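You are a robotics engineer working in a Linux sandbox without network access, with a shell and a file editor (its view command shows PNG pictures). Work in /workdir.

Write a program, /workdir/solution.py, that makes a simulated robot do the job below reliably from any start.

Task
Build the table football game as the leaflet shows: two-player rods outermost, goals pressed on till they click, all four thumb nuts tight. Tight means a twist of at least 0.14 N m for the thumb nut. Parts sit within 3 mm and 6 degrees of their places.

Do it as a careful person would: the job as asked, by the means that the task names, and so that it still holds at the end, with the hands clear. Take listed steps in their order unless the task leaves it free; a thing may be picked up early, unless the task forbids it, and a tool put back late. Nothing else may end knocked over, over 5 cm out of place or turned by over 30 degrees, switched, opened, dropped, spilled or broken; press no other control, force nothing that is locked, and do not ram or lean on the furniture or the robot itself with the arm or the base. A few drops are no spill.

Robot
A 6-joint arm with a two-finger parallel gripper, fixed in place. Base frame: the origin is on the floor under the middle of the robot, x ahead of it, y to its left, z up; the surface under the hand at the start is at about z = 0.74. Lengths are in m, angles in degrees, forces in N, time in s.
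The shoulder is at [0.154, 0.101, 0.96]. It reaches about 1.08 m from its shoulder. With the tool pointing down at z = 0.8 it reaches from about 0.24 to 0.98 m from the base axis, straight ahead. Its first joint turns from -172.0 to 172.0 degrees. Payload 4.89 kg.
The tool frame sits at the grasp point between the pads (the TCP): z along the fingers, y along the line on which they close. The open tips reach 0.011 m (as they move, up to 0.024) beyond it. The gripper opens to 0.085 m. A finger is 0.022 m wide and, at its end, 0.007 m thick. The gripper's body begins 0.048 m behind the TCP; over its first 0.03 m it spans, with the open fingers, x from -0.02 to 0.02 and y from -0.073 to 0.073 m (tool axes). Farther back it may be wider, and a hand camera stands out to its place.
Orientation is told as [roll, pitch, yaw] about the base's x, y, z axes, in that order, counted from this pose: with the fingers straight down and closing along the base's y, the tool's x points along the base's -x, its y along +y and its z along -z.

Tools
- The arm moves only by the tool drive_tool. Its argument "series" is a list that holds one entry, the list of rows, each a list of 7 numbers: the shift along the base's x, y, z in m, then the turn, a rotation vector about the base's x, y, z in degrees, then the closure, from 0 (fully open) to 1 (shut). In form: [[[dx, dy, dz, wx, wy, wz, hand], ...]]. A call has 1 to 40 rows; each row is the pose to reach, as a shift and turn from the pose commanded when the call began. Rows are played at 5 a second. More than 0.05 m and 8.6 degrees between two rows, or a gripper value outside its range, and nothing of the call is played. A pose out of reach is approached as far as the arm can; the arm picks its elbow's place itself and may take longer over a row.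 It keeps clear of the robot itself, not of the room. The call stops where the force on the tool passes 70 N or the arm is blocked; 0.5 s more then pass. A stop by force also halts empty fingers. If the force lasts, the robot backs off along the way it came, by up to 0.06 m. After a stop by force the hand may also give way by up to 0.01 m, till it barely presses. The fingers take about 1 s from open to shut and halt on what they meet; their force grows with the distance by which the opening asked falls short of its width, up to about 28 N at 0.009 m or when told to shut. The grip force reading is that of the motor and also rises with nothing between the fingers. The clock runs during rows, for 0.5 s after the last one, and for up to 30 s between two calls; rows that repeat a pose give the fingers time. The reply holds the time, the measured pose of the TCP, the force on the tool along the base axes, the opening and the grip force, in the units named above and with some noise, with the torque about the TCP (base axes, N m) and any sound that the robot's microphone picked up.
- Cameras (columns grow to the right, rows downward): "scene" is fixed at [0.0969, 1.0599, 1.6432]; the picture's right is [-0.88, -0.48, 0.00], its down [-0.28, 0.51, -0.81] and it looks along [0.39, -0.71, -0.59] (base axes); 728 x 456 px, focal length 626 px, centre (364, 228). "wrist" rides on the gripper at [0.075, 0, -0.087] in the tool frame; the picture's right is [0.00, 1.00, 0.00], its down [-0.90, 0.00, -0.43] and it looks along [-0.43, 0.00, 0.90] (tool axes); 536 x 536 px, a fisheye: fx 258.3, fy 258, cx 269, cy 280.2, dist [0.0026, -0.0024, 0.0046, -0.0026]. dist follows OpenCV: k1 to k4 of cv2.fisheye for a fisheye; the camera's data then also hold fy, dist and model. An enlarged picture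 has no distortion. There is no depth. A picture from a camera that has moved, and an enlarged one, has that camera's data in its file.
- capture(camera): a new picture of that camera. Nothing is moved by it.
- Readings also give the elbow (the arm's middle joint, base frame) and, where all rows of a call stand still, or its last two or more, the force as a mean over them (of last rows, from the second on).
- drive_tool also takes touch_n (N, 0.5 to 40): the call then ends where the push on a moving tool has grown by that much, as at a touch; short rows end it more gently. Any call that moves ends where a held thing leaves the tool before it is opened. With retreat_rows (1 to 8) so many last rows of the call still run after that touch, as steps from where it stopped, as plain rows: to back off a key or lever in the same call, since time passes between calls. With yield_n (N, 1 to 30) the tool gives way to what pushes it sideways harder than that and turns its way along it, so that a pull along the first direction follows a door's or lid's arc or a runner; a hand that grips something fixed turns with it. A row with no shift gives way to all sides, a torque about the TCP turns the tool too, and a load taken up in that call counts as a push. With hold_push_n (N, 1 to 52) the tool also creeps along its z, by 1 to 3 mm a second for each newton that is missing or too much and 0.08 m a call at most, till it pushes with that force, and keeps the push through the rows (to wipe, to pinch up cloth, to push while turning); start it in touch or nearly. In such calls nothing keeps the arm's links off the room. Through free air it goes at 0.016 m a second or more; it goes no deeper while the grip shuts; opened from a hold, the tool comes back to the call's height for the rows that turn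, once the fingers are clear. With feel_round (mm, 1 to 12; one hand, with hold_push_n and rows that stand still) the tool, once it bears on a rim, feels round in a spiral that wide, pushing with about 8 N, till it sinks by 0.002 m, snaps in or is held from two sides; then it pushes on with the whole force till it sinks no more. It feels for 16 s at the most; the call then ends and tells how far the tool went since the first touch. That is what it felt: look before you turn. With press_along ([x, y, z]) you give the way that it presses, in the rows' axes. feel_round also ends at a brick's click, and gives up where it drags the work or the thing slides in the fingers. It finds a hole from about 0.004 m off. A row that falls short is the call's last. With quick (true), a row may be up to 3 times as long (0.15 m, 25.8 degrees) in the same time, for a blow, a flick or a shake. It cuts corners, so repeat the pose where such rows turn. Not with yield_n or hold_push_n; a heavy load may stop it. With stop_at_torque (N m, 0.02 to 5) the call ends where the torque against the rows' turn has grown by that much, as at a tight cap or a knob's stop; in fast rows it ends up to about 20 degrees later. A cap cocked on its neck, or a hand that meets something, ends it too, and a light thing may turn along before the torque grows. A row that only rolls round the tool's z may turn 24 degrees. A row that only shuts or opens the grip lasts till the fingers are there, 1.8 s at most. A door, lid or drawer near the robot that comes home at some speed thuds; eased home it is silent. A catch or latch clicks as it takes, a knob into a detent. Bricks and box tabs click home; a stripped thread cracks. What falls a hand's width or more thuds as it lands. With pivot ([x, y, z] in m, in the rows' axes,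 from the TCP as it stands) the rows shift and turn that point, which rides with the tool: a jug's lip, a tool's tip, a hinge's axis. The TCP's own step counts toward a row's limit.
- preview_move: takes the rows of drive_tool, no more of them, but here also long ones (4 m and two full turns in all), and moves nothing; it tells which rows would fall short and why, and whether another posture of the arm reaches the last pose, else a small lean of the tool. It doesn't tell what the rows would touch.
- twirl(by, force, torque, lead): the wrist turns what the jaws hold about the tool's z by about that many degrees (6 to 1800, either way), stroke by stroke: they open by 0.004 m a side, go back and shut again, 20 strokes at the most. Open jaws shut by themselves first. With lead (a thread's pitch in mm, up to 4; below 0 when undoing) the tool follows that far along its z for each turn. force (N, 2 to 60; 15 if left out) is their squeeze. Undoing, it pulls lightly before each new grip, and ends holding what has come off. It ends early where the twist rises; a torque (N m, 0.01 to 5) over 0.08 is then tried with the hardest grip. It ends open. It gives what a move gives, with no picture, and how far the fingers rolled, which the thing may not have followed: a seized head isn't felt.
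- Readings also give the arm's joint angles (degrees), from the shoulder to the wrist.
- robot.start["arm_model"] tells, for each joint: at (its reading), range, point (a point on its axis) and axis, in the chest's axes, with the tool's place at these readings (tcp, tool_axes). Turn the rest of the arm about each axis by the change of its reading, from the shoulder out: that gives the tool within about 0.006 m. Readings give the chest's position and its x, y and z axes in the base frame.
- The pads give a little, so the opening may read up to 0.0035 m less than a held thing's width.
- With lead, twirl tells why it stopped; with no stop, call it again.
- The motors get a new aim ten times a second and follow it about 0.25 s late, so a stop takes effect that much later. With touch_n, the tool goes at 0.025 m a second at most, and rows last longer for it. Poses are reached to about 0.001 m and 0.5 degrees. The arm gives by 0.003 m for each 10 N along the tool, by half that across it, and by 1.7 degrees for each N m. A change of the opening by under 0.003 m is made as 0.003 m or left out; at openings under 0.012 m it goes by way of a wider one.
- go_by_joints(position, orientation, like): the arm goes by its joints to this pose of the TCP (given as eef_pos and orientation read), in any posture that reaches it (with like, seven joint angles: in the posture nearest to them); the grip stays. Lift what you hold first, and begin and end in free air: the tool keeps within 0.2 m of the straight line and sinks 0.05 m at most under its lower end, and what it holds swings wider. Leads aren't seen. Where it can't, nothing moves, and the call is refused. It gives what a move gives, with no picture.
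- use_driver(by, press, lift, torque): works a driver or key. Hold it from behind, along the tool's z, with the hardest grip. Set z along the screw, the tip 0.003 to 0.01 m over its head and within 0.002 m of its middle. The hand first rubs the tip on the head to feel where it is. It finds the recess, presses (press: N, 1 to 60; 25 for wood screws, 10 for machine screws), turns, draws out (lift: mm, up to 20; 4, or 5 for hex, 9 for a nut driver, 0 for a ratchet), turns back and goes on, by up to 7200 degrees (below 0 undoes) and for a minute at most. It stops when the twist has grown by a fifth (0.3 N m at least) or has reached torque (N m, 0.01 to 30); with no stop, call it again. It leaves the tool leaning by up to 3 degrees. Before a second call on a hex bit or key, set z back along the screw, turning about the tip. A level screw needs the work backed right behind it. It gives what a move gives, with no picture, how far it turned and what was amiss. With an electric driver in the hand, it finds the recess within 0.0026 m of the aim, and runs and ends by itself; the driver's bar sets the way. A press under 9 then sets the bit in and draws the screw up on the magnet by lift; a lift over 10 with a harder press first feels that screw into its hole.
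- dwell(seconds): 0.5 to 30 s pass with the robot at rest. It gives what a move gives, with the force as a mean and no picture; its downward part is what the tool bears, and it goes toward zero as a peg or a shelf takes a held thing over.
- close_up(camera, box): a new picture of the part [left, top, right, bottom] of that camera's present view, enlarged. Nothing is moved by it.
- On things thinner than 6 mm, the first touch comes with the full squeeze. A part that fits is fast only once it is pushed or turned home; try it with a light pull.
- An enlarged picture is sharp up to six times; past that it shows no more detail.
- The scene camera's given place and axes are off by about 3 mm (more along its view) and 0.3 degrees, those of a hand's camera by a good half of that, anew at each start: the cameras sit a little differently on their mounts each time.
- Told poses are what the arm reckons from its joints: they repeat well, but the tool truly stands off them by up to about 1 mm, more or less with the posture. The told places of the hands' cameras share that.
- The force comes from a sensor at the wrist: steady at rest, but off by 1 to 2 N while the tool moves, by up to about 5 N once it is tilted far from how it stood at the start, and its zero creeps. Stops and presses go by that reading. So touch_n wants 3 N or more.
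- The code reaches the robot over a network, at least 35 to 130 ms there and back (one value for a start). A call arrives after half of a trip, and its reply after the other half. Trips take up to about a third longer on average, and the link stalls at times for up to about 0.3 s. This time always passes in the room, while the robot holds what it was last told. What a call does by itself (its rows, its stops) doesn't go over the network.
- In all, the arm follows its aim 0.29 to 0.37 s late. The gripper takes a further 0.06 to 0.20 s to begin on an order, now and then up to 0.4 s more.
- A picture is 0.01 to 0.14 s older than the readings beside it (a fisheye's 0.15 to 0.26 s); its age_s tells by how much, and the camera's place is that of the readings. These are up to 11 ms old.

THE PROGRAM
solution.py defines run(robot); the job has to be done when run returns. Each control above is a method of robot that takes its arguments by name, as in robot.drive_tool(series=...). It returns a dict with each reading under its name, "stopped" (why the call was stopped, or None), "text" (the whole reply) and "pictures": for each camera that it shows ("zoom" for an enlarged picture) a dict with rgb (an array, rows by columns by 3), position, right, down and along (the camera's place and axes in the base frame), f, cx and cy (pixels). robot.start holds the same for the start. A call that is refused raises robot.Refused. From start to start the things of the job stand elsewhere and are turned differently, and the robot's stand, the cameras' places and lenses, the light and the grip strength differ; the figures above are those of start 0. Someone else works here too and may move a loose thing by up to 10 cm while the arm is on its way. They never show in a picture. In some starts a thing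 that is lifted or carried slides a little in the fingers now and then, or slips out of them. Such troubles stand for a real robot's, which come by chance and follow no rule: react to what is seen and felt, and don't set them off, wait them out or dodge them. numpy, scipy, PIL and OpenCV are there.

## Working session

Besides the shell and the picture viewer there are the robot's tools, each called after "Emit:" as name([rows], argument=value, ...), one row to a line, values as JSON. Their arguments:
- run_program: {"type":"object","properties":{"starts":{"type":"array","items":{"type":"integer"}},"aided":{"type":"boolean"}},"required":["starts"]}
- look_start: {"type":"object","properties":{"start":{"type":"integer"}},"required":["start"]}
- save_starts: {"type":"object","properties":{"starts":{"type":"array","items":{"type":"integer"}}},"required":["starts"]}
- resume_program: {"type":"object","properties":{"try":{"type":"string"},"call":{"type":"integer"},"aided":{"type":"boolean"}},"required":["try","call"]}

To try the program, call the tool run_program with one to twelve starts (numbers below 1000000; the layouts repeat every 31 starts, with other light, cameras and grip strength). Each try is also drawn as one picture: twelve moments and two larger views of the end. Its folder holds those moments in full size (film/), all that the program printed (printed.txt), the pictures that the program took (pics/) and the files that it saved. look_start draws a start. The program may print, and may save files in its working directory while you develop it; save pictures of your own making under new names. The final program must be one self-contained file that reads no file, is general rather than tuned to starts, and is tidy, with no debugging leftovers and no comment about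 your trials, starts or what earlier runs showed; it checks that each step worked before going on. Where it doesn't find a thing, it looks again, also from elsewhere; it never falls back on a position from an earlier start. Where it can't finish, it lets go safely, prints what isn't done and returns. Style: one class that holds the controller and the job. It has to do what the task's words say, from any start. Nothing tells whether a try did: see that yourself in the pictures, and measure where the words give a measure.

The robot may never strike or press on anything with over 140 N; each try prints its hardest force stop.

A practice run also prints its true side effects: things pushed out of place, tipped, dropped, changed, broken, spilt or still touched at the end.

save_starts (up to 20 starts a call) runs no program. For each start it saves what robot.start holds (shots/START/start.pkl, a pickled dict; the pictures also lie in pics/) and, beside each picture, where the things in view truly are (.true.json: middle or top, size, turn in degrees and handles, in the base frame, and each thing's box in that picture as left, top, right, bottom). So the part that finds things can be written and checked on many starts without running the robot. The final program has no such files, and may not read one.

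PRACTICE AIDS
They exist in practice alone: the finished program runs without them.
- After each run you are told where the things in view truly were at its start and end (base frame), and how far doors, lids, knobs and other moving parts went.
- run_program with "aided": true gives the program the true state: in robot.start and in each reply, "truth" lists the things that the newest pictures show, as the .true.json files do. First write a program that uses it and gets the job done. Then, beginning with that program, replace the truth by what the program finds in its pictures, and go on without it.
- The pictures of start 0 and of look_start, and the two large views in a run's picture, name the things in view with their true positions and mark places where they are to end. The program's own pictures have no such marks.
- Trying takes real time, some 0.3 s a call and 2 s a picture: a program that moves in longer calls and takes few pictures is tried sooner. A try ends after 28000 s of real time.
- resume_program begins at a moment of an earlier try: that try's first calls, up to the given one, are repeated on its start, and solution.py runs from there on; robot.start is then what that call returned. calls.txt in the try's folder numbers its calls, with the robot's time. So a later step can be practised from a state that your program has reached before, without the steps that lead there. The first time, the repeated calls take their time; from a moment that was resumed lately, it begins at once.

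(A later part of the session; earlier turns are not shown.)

```bash
cd /workdir; ls -la . src dev runs; cat src/a_geometry.py src/b_models.py
```

```text
.:
total 64
drwxr-xr-x  8 agent agent  4096 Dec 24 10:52 .
drwxr-xr-x 22 root  root   4096 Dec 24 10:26 ..
drwxr-xr-x  3 agent agent  4096 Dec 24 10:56 dev
drwxr-xr-x  2 agent agent  4096 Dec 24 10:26 pics
drwxr-xr-x 21 agent agent  4096 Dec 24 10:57 runs
drwxr-xr-x 22 agent agent  4096 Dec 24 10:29 shots
-rw-r--r--  1 agent agent 25562 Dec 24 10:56 solution.py
drwxr-xr-x  2 agent agent  4096 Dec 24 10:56 src
drwxr-xr-x  3 agent agent  4096 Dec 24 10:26 start0

dev:
total 6852
drwxr-xr-x 3 agent agent    4096 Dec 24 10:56 .
drwxr-xr-x 8 agent agent    4096 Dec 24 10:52 ..
drwxr-xr-x 2 agent agent    4096 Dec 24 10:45 __pycache__
-rw-r--r-- 1 agent agent   20422 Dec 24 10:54 _all.py
-rwxr-xr-x 1 agent agent     150 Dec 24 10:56 build.sh
-rw-r--r-- 1 agent agent    3300 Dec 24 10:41 calbase.py
-rw-r--r-- 1 agent agent    3208 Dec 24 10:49 dims.py
-rw-r--r-- 1 agent agent    2854 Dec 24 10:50 dims2.py
-rw-r--r-- 1 agent agent    2890 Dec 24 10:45 ex.py
-rw-r--r-- 1 agent agent     919 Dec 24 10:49 lib.py
-rw-r--r-- 1 agent agent  535521 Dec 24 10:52 m1.png
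-rw-r--r-- 1 agent agent 1065787 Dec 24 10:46 m2.png
-rw-r--r-- 1 agent agent 2172612 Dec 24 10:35 m3.png
-rw-r--r-- 1 agent agent 3161628 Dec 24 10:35 m4.png
-rw-r--r-- 1 agent agent     825 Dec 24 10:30 mont.py
-rw-r--r-- 1 agent agent     729 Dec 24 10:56 t_survey.py
-rw-r--r-- 1 agent agent     999 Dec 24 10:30 truth.py
-rw-r--r-- 1 agent agent    1901 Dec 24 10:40 vis.py

runs:
total 84
drwxr-xr-x 21 agent agent 4096 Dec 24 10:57 .
drwxr-xr-x  8 agent agent 4096 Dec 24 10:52 ..
drwxr-xr-x  4 agent agent 4096 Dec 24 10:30 002_start0
drwxr-xr-x  4 agent agent 4096 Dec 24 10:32 003_start0
drwxr-xr-x  4 agent agent 4096 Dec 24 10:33 004_start0
drwxr-xr-x  4 agent agent 4096 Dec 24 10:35 005_start0
drwxr-xr-x  4 agent agent 4096 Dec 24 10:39 006_start0
drwxr-xr-x  4 agent agent 4096 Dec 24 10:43 007_start0
drwxr-xr-x  4 agent agent 4096 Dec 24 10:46 008_start0
drwxr-xr-x  4 agent agent 4096 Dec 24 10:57 009_start1
drwxr-xr-x  4 agent agent 4096 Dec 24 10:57 009_start10
drwxr-xr-x  4 agent agent 4096 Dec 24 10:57 009_start11
drwxr-xr-x  4 agent agent 4096 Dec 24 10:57 009_start13
drwxr-xr-x  4 agent agent 4096 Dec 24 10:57 009_start2
drwxr-xr-x  4 agent agent 4096 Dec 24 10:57 009_start3
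drwxr-xr-x  4 agent agent 4096 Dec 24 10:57 009_start4
drwxr-xr-x  4 agent agent 4096 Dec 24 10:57 009_start5
drwxr-xr-x  4 agent agent 4096 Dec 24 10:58 009_start6
drwxr-xr-x  4 agent agent 4096 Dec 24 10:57 009_start7
drwxr-xr-x  4 agent agent 4096 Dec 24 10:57 009_start8
drwxr-xr-x  4 agent agent 4096 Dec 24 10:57 009_start9

src:
total 44
drwxr-xr-x 2 agent agent 4096 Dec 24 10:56 .
drwxr-xr-x 8 agent agent 4096 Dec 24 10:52 ..
-rw-r--r-- 1 agent agent 5779 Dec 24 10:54 a_geometry.py
-rw-r--r-- 1 agent agent 7112 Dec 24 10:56 b_models.py
-rw-r--r-- 1 agent agent 8270 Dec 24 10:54 c_vision.py
-rw-r--r-- 1 agent agent 2083 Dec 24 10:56 e_arm.py
-rw-r--r-- 1 agent agent 1589 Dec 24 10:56 f_control.py
"""Builds the table football game of the leaflet.

Every part is known by a small solid model. The hand's camera finds a part by
its colour and outline and then fits the model's edges to the picture. A held
part and its seat are measured in the same way before they are put together.
Poses are 4 x 4 matrices; the models are written in mm, all else is in m.
"""
import itertools
from types import SimpleNamespace as Record

import cv2
import numpy as np
from scipy.optimize import least_squares
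from scipy.spatial import ConvexHull
from scipy.spatial.transform import Rotation

MM = 0.001
X, Y, Z = np.eye(3)


# ------------------------------------------------------------------ poses

def shift(x=0.0, y=0.0, z=0.0):
    pose = np.eye(4)
    pose[:3, 3] = x, y, z
    return pose


def turn(axes, *degrees):
    pose = np.eye(4)
    pose[:3, :3] = Rotation.from_euler(axes, np.squeeze(degrees), degrees=True).as_matrix()
    return pose


def small_motion(step):
    """The pose given by a shift and a rotation vector (radians)."""
    pose = shift(*step[:3])
    pose[:3, :3] = Rotation.from_rotvec(step[3:]).as_matrix()
    return pose


def motion_of(pose):
    return np.r_[pose[:3, 3], Rotation.from_matrix(pose[:3, :3]).as_rotvec()]


def inverse(pose):
    result = np.eye(4)
    result[:3, :3] = pose[:3, :3].T
    result[:3, 3] = -pose[:3, :3].T @ pose[:3, 3]
    return result


def carry(pose, points):
    return np.asarray(points) @ pose[:3, :3].T + pose[:3, 3]


def unit(vectors):
    return vectors / np.maximum(np.linalg.norm(vectors, axis=-1, keepdims=True), 1e-12)


def heading(vector):
    return np.degrees(np.arctan2(vector[1], vector[0]))


def wrap(degrees):
    return (degrees + 180) % 360 - 180


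def apart(first, second):
    """Distance and angle (degrees) between two poses."""
    step = motion_of(inverse(first) @ second)
    return np.linalg.norm(step[:3]), np.degrees(np.linalg.norm(step[3:]))


# ----------------------------------------------------------------- models

def model(colour=None):
    """An empty model: convex solids, fixed edges and the outlines of round bodies."""
    return Record(colour=colour, solids=[], edges=[], rounds=[])


def add_solid(shape, corners, coloured=True):
    corners = np.array(corners, float) * MM
    planes = np.unique(ConvexHull(corners).equations.round(7), axis=0)
    shape.solids.append(Record(corners=corners, planes=planes, coloured=coloured))


def add_edge(shape, start, end, line=False, seam=False):
    start, end = np.array(start, float), np.array(end, float)
    length = np.linalg.norm(end - start)
    for share in np.linspace(0, 1, max(1, int(length / 1.5)) + 2)[1:-1]:
        point = start + share * (end - start)
        shape.edges.append([*point * MM, *(end - start) / length, line, seam])


def add_circle(shape, middle, radius, axis=Z, line=False):
    first, second = np.roll(axis, 1), np.roll(axis, 2)
    for angle in np.linspace(0, 2 * np.pi, max(16, int(4 * radius)), endpoint=False):
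        point = middle + radius * (np.cos(angle) * first + np.sin(angle) * second)
        along = np.cos(angle) * second - np.sin(angle) * first
        shape.edges.append([*point * MM, *along, line, False])


def add_box(shape, xs, ys, zs, coloured=True, edges=True):
    corners = np.array(list(itertools.product(xs, ys, zs)), float)
    add_solid(shape, corners, coloured)
    for start, end in itertools.combinations(corners, 2):
        if edges and np.count_nonzero(start != end) == 1:
            add_edge(shape, start, end, seam=True)


def add_round(shape, origin, axis, profile, coloured=True, rims=(), outline=True):
    """A convex body of revolution; the profile lists (place along the axis, radius)."""
    angles = np.linspace(0, 2 * np.pi, 12, endpoint=False)
    ring = np.outer(np.cos(angles), np.roll(axis, 1)) + np.outer(np.sin(angles), np.roll(axis, 2))
    add_solid(shape, np.vstack([origin + at * axis + r * ring for at, r in profile]), coloured)
    for (at0, r0), (at1, r1) in zip(profile, profile[1:]) if outline else ():
        for share in np.linspace(0, 1, max(1, int(abs(at1 - at0) / 1.5)) + 2)[1:-1]:
            middle = origin + (at0 + share * (at1 - at0)) * axis
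            shape.rounds.append([*middle * MM, *axis, (r0 + share * (r1 - r0)) * MM,
                                 (r1 - r0) / (at1 - at0)])
    for index in rims:
        add_circle(shape, origin + profile[index][0] * axis, profile[index][1], axis)


def depth_in(shape, points):
    """How deep the points lie in the model; outside, minus their rough distance to it."""
    heights = points @ shape.planes[..., :3].reshape(-1, 3).T + shape.planes[..., 3].ravel()
    return -heights.reshape(len(points), *shape.planes.shape[:2]).max(2).min(1)


def finish(shape, rests=()):
    """Packs the model into arrays and drops the seams between boxes that adjoin."""
    most = max(len(solid.planes) for solid in shape.solids)
    shape.planes = np.array([np.resize(solid.planes, (most, 4)) for solid in shape.solids])
    shape.corners = np.vstack([solid.corners for solid in shape.solids])
    shape.middle = (shape.corners.min(0) + shape.corners.max(0)) / 2
    shape.radius = np.linalg.norm(shape.corners - shape.middle, axis=1).max()
    edges = np.array(shape.edges, float).reshape(-1, 8)
    first, second = np.roll(edges[:, 3:6], 1, 1), np.roll(edges[:, 3:6], 2, 1)
    filled = sum(depth_in(shape, edges[:, :3] + 0.2 * MM * (a * first + b * second)) > 0
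                 for a in (-1, 1) for b in (-1, 1)) if len(edges) else np.zeros(0)
    shape.edges = edges[(edges[:, 7] == 0) | (filled % 2 == 1), :7]
    shape.rounds = np.array(shape.rounds, float).reshape(-1, 8)
    shape.rests = [shift(z=-carry(rest, shape.corners)[:, 2].min()) @ rest for rest in rests]
    return shape


UPRIGHT = np.eye(4)
BOARD, WALL, RAIL = 20, 50, 10                  # heights
STUD_X, STUD_Y, STUD_TOP = 145, 88, 68
PIN_X, PIN_Y, PIN_TOP = 173.6, 41, 6.4
NOTCHES, NOTCH_DEPTH = (-96, -32, 32, 96), 10
ROD_HEIGHT = WALL - NOTCH_DEPTH + 3


def pitch_model():
    """The board: x runs from the red end to the blue one, z = 0 is its top."""
    shape = model('green')
    add_box(shape, (-156, 156), (-102, 102), (-BOARD, 0), edges=False)
    add_circle(shape, -0.15 * Y, 23.4, line=True)
    lines = [((0, -78), (0, 78)), ((-129, 78.4), (129, 78.4)), ((-129, -78.7), (129, -78.7))]
    for s in (-1, 1):
        add_box(shape, (156 * s, 195 * s), (-102, 102), (-BOARD, 0), coloured=False, edges=False)
        add_edge(shape, (156 * s, -102, 0), (156 * s, 102, 0))
        add_edge(shape, (195 * s, -102, 0), (195 * s, 102, 0))
        add_edge(shape, (-195, 102 * s, 0), (195, 102 * s, 0))
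        lines += [((129.6 * s, -78), (129.6 * s, 78)), ((98.9 * s, -41), (98.9 * s, 41)),
                  ((100 * s, 41.35), (128 * s, 41.35)), ((100 * s, -41.65), (128 * s, -41.65))]
        for t in (-1, 1):
            add_round(shape, np.array([STUD_X * s, STUD_Y * t, 0]), Z, [(0, 3), (STUD_TOP, 3)],
                      coloured=False, outline=False)
    for start, end in lines:
        add_edge(shape, (*start, 0), (*end, 0), line=True)
    return finish(shape, [UPRIGHT])


def end_wall_model():
    """Along y, standing on z = 0; the grooves for the side walls face +x."""
    shape = model('black')
    add_box(shape, (-11, 11), (-30, 30), (32, WALL))
    for s in (-1, 1):
        add_box(shape, (-11, 11), (30 * s, 83.45 * s), (0, WALL))
        add_box(shape, (-11, 6), (83.45 * s, 92.55 * s), (0, WALL))
        add_box(shape, (-11, 11), (92.55 * s, 101.9 * s), (0, WALL))
        add_round(shape, 22 * s * Y, Z, [(WALL, 3), (WALL + 6, 3)], coloured=False, rims=[1])
        for z in (0, WALL):
            add_circle(shape, np.array([0, STUD_Y * s, z]), 3.8)
    return finish(shape, [UPRIGHT, turn('y', 90), turn('y', -90)])


def side_wall_model():
    """Along x, standing on z = 0."""
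    shape = model('white')
    end, floor = 138.5, WALL - NOTCH_DEPTH
    cuts = [-end] + [notch + s * 3.7 for notch in NOTCHES for s in (-1, 1)] + [end]
    add_box(shape, (-end, end), (-4, 4), (0, floor), edges=False)
    outline = [(end - 3, 0), (3 - end, 0), (-end, 3)]
    for left, right in zip(cuts[::2], cuts[1::2]):
        add_box(shape, (left, right), (-4, 4), (floor - 1, WALL), edges=False)
        outline += ([(left, WALL)] if left == -end else
                    [(left, floor), (left, WALL - 2), (left + 2, WALL)])
        outline += ([(right, WALL), (right, 3)] if right == end else
                    [(right - 2, WALL), (right, WALL - 2), (right, floor)])
    for (x0, z0), (x1, z1) in zip(outline, outline[1:] + outline[:1]):
        add_edge(shape, (x0, -4, z0), (x0, 4, z0))
        for y in (-4, 4):
            add_edge(shape, (x0, y, z0), (x1, y, z1))
    return finish(shape, [UPRIGHT, turn('x', 90)])


def rail_model():
    """Along x, lying on z = 0."""
    shape = model('brown')
    add_box(shape, (-156, 156), (-11, 11), (0, RAIL))
    for z in (0, RAIL):
        for x, radius in ((-STUD_X, 3.8), (0, 6), (STUD_X, 3.8)):
            add_circle(shape, np.array([x, 0, z]), radius)
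    return finish(shape, [UPRIGHT, turn('x', 90)])


def goal_model(colour):
    """Along y, standing on z = 0; its mouth faces +x."""
    shape = model(colour)
    add_box(shape, (-16, 16), (-30, 30), (31, 34))
    add_box(shape, (-16, -13), (-30, 30), (0, 31))
    for s in (-1, 1):
        add_box(shape, (-16, 16), (30 * s, 33 * s), (0, 34))
        add_box(shape, (-8, 8), (33 * s, 49 * s), (0, 4))
        for z in (0, 4):
            add_circle(shape, np.array([0, PIN_Y * s, z]), 2.85)
    return finish(shape, [UPRIGHT, turn('y', 90), turn('y', -90), turn('y', 180)])


def score_bar_model(colour):
    """Along y, standing on z = 0; the beads are at +y."""
    shape = model(colour)
    add_box(shape, (-8, 8), (-42, 42), (0, 9))
    for s in (-1, 1):
        add_box(shape, (-5, 5), (38.5 * s, 42 * s), (9, 26))
        for z in (0, 9):
            add_circle(shape, np.array([0, 22 * s, z]), 3.55)
    add_round(shape, 20 * Z, Y, [(-38.5, 1.2), (2, 1.2)], coloured=False)
    for k in range(5):
        add_round(shape, 20 * Z + (5.4 + 7.35 * k) * Y, Y, [(-3.3, 3.5), (-1.6, 5), (1.6, 5), (3.3, 3.5)])
    return finish(shape, [UPRIGHT, turn('y', 90), turn('y', -90)])


def rod_model(colour, players):
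    """Along y, its handle at -y; the origin is on the axis, amid the players."""
    shape = model(colour)
    origin = np.zeros(3)
    add_round(shape, origin, Y, [(-114, 3), (120, 3)], coloured=False, rims=[1])
    add_round(shape, origin, Y, [(-168, 8.1), (-165, 8.5), (-146, 8.7), (-121, 7.2)], rims=[0])
    add_round(shape, origin, Y, [(-121, 7.2), (-114, 8.8)], rims=[1])
    for s in (-1, 1):
        add_round(shape, 63 * s * Y, Y, [(-3, 5.25), (3, 5.25)], coloured=False, rims=[0, 1])
    for y in players:
        add_box(shape, (-3, 3), (y - 5.6, y + 5.6), (-36, -27))
        add_round(shape, y * Y, Z, [(-27, 3.1), (-4, 5.4), (5, 6.3), (9, 2.5)])
        add_round(shape, y * Y, Z, [(9, 2.5), (12, 4.35), (15.5, 4.35), (19.4, 1.5)])
    standing = turn('x', 12.8) if len(players) == 2 else UPRIGHT
    return finish(shape, [standing, turn('y', 90), turn('y', -90)])


def nut_model():
    shape = model('brass')
    add_round(shape, np.zeros(3), Z, [(0, 10.05), (12, 10.05)], rims=[0, 1])
    for z in (0, 12):
        add_circle(shape, z * Z, 4.25)
    return finish(shape, [UPRIGHT, turn('x', 90)])


def ball_model():
    shape = model('white')
    angles = np.radians(np.arange(-80, 81, 10))
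    add_round(shape, np.zeros(3), Z, list(zip(10 * np.sin(angles), 10 * np.cos(angles))))
    return finish(shape, [UPRIGHT])


def tip_reach(opening):
    """How far the fingertips reach beyond the TCP (m)."""
    return np.sqrt(0.05715 ** 2 - (opening / 2 - 0.0054) ** 2) - 0.0329


def hand_model(opening):
    """The gripper with its camera and the wrist, in the tool's frame."""
    shape = model()
    gap, tip = opening / MM / 2, tip_reach(opening) / MM
    for s in (-1, 1):
        add_box(shape, (-11, 11), (gap * s, (gap + 7.5) * s), (tip - 38, tip), edges=False)
        add_box(shape, (-8, 8), ((gap + 7) * s, (gap + 14) * s), (tip - 45, tip - 6), edges=False)
        links = [(13.5, gap + 1, tip - 42), (13.5, gap + 13, tip - 39), (13.5, gap + 30, tip - 45),
                 (18, 5, -80), (18, gap * 0.8 + 3, tip - 58), (10, 62 + gap / 4, -66), (10, 68, -95)]
        add_solid(shape, [(x * t, y * s, z) for x, y, z in links for t in (-1, 1)])
    add_solid(shape, [(x * t, y * s, z) for x, y, z in ((18, 22, -50), (18, 43, -80), (18, 43, -105))
                      for s in (-1, 1) for t in (-1, 1)])
    add_round(shape, np.zeros(3), Z, [(-290, 44), (-180, 44), (-102, 39)], outline=False)
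    add_box(shape, (-58, -30), (-18, 18), (-126, -86), edges=False)
    add_box(shape, (30, 99), (-18, 18), (-130, -92), edges=False)
    return finish(shape)
```

```bash
cd /workdir; cat src/c_vision.py src/e_arm.py src/f_control.py dev/lib.py dev/truth.py dev/t_survey.py dev/build.sh dev/mont.py
```

```text
# --------------------------------------------------------------- pictures

def view_of(picture, correction=np.eye(4)):
    """A picture with its camera's pose; the correction acts in the camera's own frame."""
    left, _, right = np.linalg.svd(np.array([picture[k] for k in ('right', 'down', 'along')]).T)
    told = shift(*picture['position'])
    told[:3, :3] = left @ right
    return Record(rgb=np.asarray(picture['rgb'], np.float32), told=told, pose=told @ correction,
                  focal=np.array([picture['f'], picture.get('fy', picture['f'])]),
                  centre=np.array([picture['cx'], picture['cy']]) - 0.5,
                  fisheye=picture.get('dist'), hiders=[], maps={})


def project(view, points):
    local = (points - view.pose[:3, 3]) @ view.pose[:3, :3]
    if view.fisheye is None:
        return local[..., :2] / np.maximum(local[..., 2:], 1e-4) * view.focal + view.centre
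    off_axis = np.maximum(np.linalg.norm(local[..., :2], axis=-1, keepdims=True), 1e-9)
    angle = np.arctan2(off_axis, local[..., 2:])
    angle = angle * np.polyval([*view.fisheye[::-1], 1], np.minimum(angle, 1.3) ** 2)
    return local[..., :2] / off_axis * angle * view.focal + view.centre


def in_picture(view, pixels, margin=0):
    size = np.array(view.rgb.shape[1::-1])
    inside = ((pixels >= margin) & (pixels <= size - 1 - margin)).all(-1)
    if view.fisheye is not None:
        inside &= np.linalg.norm(pixels - view.centre, axis=-1) < 1.08 * view.focal[0] - margin
    return inside


def sample(image, pixels, border=0):
    pixels = pixels.astype(np.float32)
    return cv2.remap(image, pixels[..., 0], pixels[..., 1], cv2.INTER_LINEAR,
                     borderValue=(border,) * 4)


def hidden(points, eye, shape, pose, grow=-0.15 * MM):
    """Which points the model hides from the eye."""
    back = inverse(pose)
    points, eye = carry(back, points), carry(back, eye)
    rays = eye - points
    nearest = np.clip(((shape.middle - points) * rays).sum(1) / (rays * rays).sum(1), 0, 1)
    near = np.linalg.norm(points + nearest[:, None] * rays - shape.middle, axis=1) < shape.radius + MM
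    normals = shape.planes[..., :3].reshape(-1, 3).T
    size = (near.sum(), *shape.planes.shape[:2])
    height = (points[near] @ normals).reshape(size) + shape.planes[..., 3] - grow
    rate = (rays[near] @ normals).reshape(size)
    rate[rate == 0] = 1e-12
    crossing = -height / rate
    enter = np.where(rate < 0, crossing, 0).max(2)
    leave = np.where(rate > 0, crossing, 1).min(2)
    near[near] = (np.maximum(enter, 0) < np.minimum(leave, 1)).any(1)
    return near


def visible_edges(view, shape, pose, hiders=(), most=700):
    """Points on the edges that the view shows: place, direction, and whether it is a white line."""
    eye = carry(inverse(pose), view.pose[:3, 3])
    edges = [shape.edges]
    middle, axis, radius, slope = np.split(shape.rounds, [3, 6, 7], axis=1)
    to_eye = eye - middle
    height = (to_eye * axis).sum(1, keepdims=True)
    across = to_eye - height * axis
    cosine = (radius + slope * height) / np.maximum(np.linalg.norm(across, axis=1, keepdims=True), 1e-9)
    for side in (-1, 1):
        outward = (cosine * unit(across)
                   + side * np.sqrt(np.maximum(1 - cosine ** 2, 0)) * np.cross(axis, unit(across)))
        outline = np.hstack([middle + radius * outward, unit(axis + slope * outward), 0 * radius])
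        edges.append(outline[np.abs(cosine[:, 0]) < 0.98])
    edges = np.vstack(edges)
    edges = edges[in_picture(view, project(view, carry(pose, edges[:, :3])), 6)]
    edges = edges[::len(edges) // (3 * most) + 1]
    edges = edges[~hidden(carry(pose, edges[:, :3]), view.pose[:3, 3], shape, pose)]
    edges = edges[::len(edges) // most + 1]
    for other, where in [*view.hiders, *hiders]:
        edges = edges[~hidden(carry(pose, edges[:, :3]), view.pose[:3, 3], other, where, 0.7 * MM)]
    return edges


def match_edges(view, pose, edges, reach):
    """Looks across each edge, up to the reach, for the step in the picture that belongs to it."""
    points = carry(pose, edges[:, :3])
    pixels = project(view, points)
    along = unit(project(view, points + 0.1 * MM * edges[:, 3:6] @ pose[:3, :3].T) - pixels)
    normal = along[:, ::-1] * [1, -1]
    gradient = np.stack([((project(view, points + 0.1 * MM * axis) - pixels) * normal).sum(1)
                         for axis in np.eye(3)], 1) / (0.1 * MM)
    scale = np.linalg.norm(gradient, axis=1)
    spread = np.maximum(reach * scale, 1.5)[:, None]
    is_line = edges[:, 6:] > 0
    stride = np.maximum(np.maximum(spread / 18, 0.5), is_line * 0.3 * MM * scale[:, None])
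    steps = np.arange(-26, 27) * stride
    across = pixels[:, None] + normal[:, None] * steps[..., None]
    profile = sum(sample(view.rgb, across + k * along[:, None]) for k in (-2, -1, 0, 1, 2)) / 5
    taps = np.arange(-7, 8)
    step_kernel = taps * np.exp(-taps ** 2 / 6)
    line_kernel = (1 - taps ** 2 / 7) * np.exp(-taps ** 2 / 14)
    step = cv2.filter2D(np.sqrt(profile + 10) * 16, -1, step_kernel[None] / step_kernel[8:].sum())
    line = cv2.filter2D(profile.min(2), -1, (line_kernel - line_kernel.mean())[None] / 4)
    strength = np.where(is_line, line - 8, np.sqrt((step ** 2).mean(2))).clip(0)
    strength *= in_picture(view, across, 4)
    peaks = (strength >= np.roll(strength, 1, 1)) & (strength > np.roll(strength, -1, 1))
    merit = peaks * (np.abs(steps) <= spread) * strength / (strength + 25) * np.exp(-(steps / spread) ** 2)
    best, rows = np.clip(merit.argmax(1), 1, 51), np.arange(len(edges))
    before, peak, after = (strength[rows, best + k] for k in (-1, 0, 1))
    offset = steps[rows, best] + stride[:, 0] * (after - before) / np.maximum(4 * peak - 2 * (before + after), 1e-6)
    weight = np.clip((peak - 3) / 12, 0, 1) * (merit.max(1) > 0)
    return Record(points=points, pixels=pixels, normal=normal, gradient=gradient, scale=scale,
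                  offset=np.where(weight > 0, offset, 0), weight=weight)


def fit(views, shape, pose, freedom, reach=3 * MM, hiders=(), axes=None):
    """Fits the model's edges to the views.

    The freedom tells how far the pose is expected to be off: mm along and degrees
    about the given axes (the model's own by default). Returns the pose, the share
    of the visible edges that were met, and how many there were.
    """
    anchor = shift(*carry(pose, shape.middle))
    anchor[:3, :3] = (pose if axes is None else axes)[:3, :3]
    prior = np.diag(1 / np.r_[np.array(freedom[:3]) * MM, np.radians(freedom[3:])] ** 2)
    start, step, share, count = inverse(anchor) @ pose, np.zeros(6), 0.0, 0
    for stage in (1, 0.7, 0.5, 0.3, 0.2, 0.12, 0.08):
        frame = anchor @ small_motion(step)
        matches = []
        for view in views:
            edges = visible_edges(view, shape, frame @ start, hiders)
            if len(edges):
                matches.append(match_edges(view, frame @ start, edges, max(reach * stage, 0.5 * MM)))
        count = sum(len(match.points) for match in matches)
        if count < 12:
            return pose, 0.0, count
        points, gradient, scale, offset, weight = (
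            np.concatenate([getattr(match, key) for match in matches])
            for key in ('points', 'gradient', 'scale', 'offset', 'weight'))
        gradient = gradient @ anchor[:3, :3]
        lever = (points - frame[:3, 3]) @ anchor[:3, :3]
        jacobian = np.hstack([gradient, np.cross(lever, gradient)])
        noise = np.hypot(0.5, 0.1 * MM * scale)
        change = np.zeros(6)
        for _ in range(6):
            miss = offset - jacobian @ change
            tolerance = np.maximum(0.4 * reach * stage * scale, 1.5 * noise)
            trust = weight / (1 + (miss / tolerance) ** 2) ** 2 / noise ** 2 * min(1, 60 / count)
            change = np.linalg.solve(jacobian.T * trust @ jacobian + prior,
                                     jacobian.T @ (trust * offset) - prior @ step)
        moved = small_motion(np.r_[np.zeros(3), change[3:]]) @ small_motion(np.r_[np.zeros(3), step[3:]])
        step = np.r_[step[:3] + change[:3], motion_of(moved)[3:]]
        share = np.mean((weight > 0.15) & (np.abs(miss) < np.maximum(1.0, 0.35 * MM * scale)))
    return anchor @ small_motion(step) @ start, share, count


# -------------------------------------------------------------------- arm

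DOWN = turn('y', 180)                   # the tool's axes at orientation [0, 0, 0]
TABLE = 0.74
FULL_OPENING = 0.085
FIRST_JOINT = np.array([0.06, 0.0, 0.96])
SIDE_OFFSET, WRIST_LINK, TOOL_LENGTH, ARM_LENGTH = 0.1336, 0.0997, 0.2423, 0.817
ROLL_LIMIT = 170


def wrist_of(place, pointing):
    """The frame from which the last joint counts, and how far the arm is stretched."""
    wrist = place - TOOL_LENGTH * pointing - FIRST_JOINT
    first = np.arctan2(wrist[1], wrist[0]) - np.arcsin(min(1, SIDE_OFFSET / np.hypot(*wrist[:2])))
    back = unit(np.cross([-np.sin(first), np.cos(first), 0], pointing))
    frame = shift(*place)
    frame[:3, :3] = np.array([back, np.cross(pointing, back), pointing]).T
    joint = wrist + WRIST_LINK * back
    return frame, np.hypot(joint @ [np.cos(first), np.sin(first), 0], joint[2])


def roll_of(pose):
    frame, _ = wrist_of(pose[:3, 3], pose[:3, 2])
    return heading(pose[:3, 0] @ frame[:3, :3])


def reachable(pose, roll_limit=ROLL_LIMIT):
    _, stretch = wrist_of(pose[:3, 3], pose[:3, 2])
    return 0.22 < stretch < ARM_LENGTH - 0.012 and abs(roll_of(pose)) < roll_limit


def tool_pose(place, yaw=0.0, pitch=0.0):
    return shift(*place) @ turn('yz', pitch, yaw) @ DOWN


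def path(start, end, stride, swing):
    """Poses along the straight line, turning the way that the last joint allows."""
    rolls = roll_of(start), roll_of(end)
    count = max(1, int(np.linalg.norm(end[:3, 3] - start[:3, 3]) / stride + 0.999))
    while True:
        poses = [start]
        for share in np.linspace(0, 1, count + 1)[1:]:
            place, pointing = (start[:3, k] + share * (end[:3, k] - start[:3, k]) for k in (3, 2))
            roll = rolls[0] + share * (rolls[1] - rolls[0])
            poses.append(wrist_of(place, unit(pointing))[0] @ turn('z', roll))
        widest = max(apart(*pair)[1] for pair in zip(poses, poses[1:]))
        if widest <= swing:
            return poses[1:]
        count = max(count + 1, int(count * min(widest / swing, 4)))


class TableFootball:
    """The controller and the job."""

    def __init__(self, robot):
        self.robot = robot
        self.reading = robot.start
        self.aim = self.tool()
        self.opening = FULL_OPENING
        self.correction = np.eye(4)
        self.mount = inverse(self.aim) @ view_of(robot.start['pictures']['wrist']).told

    # ------------------------------------------------------------- moving

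    def tool(self):
        return shift(*self.reading['eef_pos']) @ turn('xyz', *self.reading['orientation']) @ DOWN

    def drive(self, poses, **options):
        """Plays the poses as rows. Returns whether the last of them was reached."""
        closure = float(np.clip(1 - self.opening / FULL_OPENING, 0, 1))
        while poses:
            rows = []
            for pose in poses[:40]:
                swing = np.degrees(motion_of(pose @ inverse(self.aim))[3:])
                if np.linalg.norm(swing) > 170:
                    break
                rows.append([*map(float, np.r_[pose[:3, 3] - self.aim[:3, 3], swing]), closure])
            self.reading = self.robot.drive_tool(series=[rows], **options)
            self.aim, poses = poses[len(rows) - 1], poses[len(rows):]
            distance, angle = apart(self.aim, self.tool())
            if self.reading['stopped'] or distance > 0.02 or angle > 4:
                self.aim = self.tool()
                return False
        return True

    def move(self, pose, stride=0.045, swing=8.0, rest=0, **options):
        return self.drive(path(self.aim, pose, stride, swing) + [pose] * rest, **options)
import sys,glob,json,pickle,time,os
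sys.path.insert(0,'/workdir/dev')
_src=''.join(open(f).read() for f in sorted(glob.glob('/workdir/src/*.py')))
exec(compile(_src,'/workdir/dev/_all.py','exec'),globals()); open('/workdir/dev/_all.py','w').write(_src)
from vis import load
from mont import montage
np.set_printoptions(suppress=True,linewidth=160,precision=4)
def overlay(view,items,scale=1,hiders=()):
    im=cv2.resize(view.rgb[:,:,::-1].astype(np.uint8),None,fx=scale,fy=scale,interpolation=cv2.INTER_CUBIC)
    for shape,pose in items:
        e=visible_edges(view,shape,pose,hiders,most=400)
        for u in (project(view,carry(pose,e[:,:3]))+.5)*scale-.5:
            cv2.circle(im,(int(round(u[0]*16)),int(round(u[1]*16))),12,(0,255,255),-1,cv2.LINE_AA,4)
    return im
def show(pose):
    return '(%.4f %.4f %.4f | %.2f %.2f %.2f)'%(*pose[:3,3],*Rotation.from_matrix(pose[:3,:3]).as_euler('xyz',degrees=True))
import json,pickle,glob
def truth(s):
    th={}
    out=[]
    for c in ('scene','wrist'):
        for t in json.load(open(f'/workdir/shots/{s}/pics/000_{c}.true.json'))['things']:
            k=(t['name'],tuple(t['centre']))
            if k not in th: th[k]=t; out.append(t)
    return out
if __name__=='__main__':
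  import collections
  by=collections.defaultdict(list)
  for s in range(20):
    st=pickle.load(open(f'/workdir/shots/{s}/start.pkl','rb'))
    p=st['pictures']
    print(s,st['eef_pos'],st['orientation'],st['chest position'],st['arm_model']['point'][1],[round(x,2) for x in p['scene']['position']],p['scene']['f'],p['scene']['rgb'].shape,p['wrist']['f'],p['wrist']['rgb'].shape,p['wrist'].get('model'))
    for t in truth(s): by[t['name']].append((s,t))
  for n,l in by.items():
    print(n,len(l),set(tuple(t['size']) for s,t in l))
    print('  ',' '.join(f"{s}:({t['centre'][0]:.2f},{t['centre'][1]:.2f},{t['centre'][2]:.3f},{t['yaw']:.0f},{t['tilt']})" for s,t in l if s<12))

def run(robot):
    import time
    g=TableFootball(robot)
    g.move(shift(z=1.04-g.aim[2,3])@g.aim)
    for y in (0.58,0.24,-0.10,-0.46):
        g.move(tool_pose([0.63,y,1.03],-90,8),stride=0.09,swing=20,rest=2,quick=True)
        print(g.reading['time'],g.reading['eef_pos'],g.reading['orientation'],g.reading['joint angles'],roll_of(g.aim),g.reading['stopped'])
        robot.capture(camera='wrist')
    for yaw in (-150,-60,30,120):
        g.move(tool_pose([0.66,-0.1,0.99],yaw,0),stride=0.09,swing=20,rest=2,quick=True)
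        print(g.reading['time'],g.reading['eef_pos'],g.reading['orientation'],g.reading['joint angles'],roll_of(g.aim),g.reading['stopped'])
        robot.close_up(camera='wrist',box=[99,40,439,380])
#!/bin/bash
# build.sh [tail file] : concatenates the sources (and an optional test tail) into solution.py
cd /workdir; cat src/*.py $1 > solution.py
import sys,cv2,numpy as np
def montage(files,out,cols,scale=1.0,labels=None):
    ims=[cv2.imread(f) if isinstance(f,str) else f for f in files]
    h=max(i.shape[0] for i in ims);w=max(i.shape[1] for i in ims)
    rows=(len(ims)+cols-1)//cols
    M=np.zeros((rows*h,cols*w,3),np.uint8)
    for k,i in enumerate(ims):
        i=i.copy()
        lab=labels[k] if labels else (files[k] if isinstance(files[k],str) else str(k))
        cv2.putText(i,str(lab)[-40:],(5,15),cv2.FONT_HERSHEY_SIMPLEX,0.5,(0,255,255),1)
        M[k//cols*h:k//cols*h+i.shape[0],k%cols*w:k%cols*w+i.shape[1]]=i
    if scale!=1: M=cv2.resize(M,None,fx=scale,fy=scale,interpolation=cv2.INTER_AREA if scale<1 else cv2.INTER_CUBIC)
    cv2.imwrite(out,M)
if __name__=='__main__':
    montage(sys.argv[4:],sys.argv[1],int(sys.argv[2]),float(sys.argv[3]))
```

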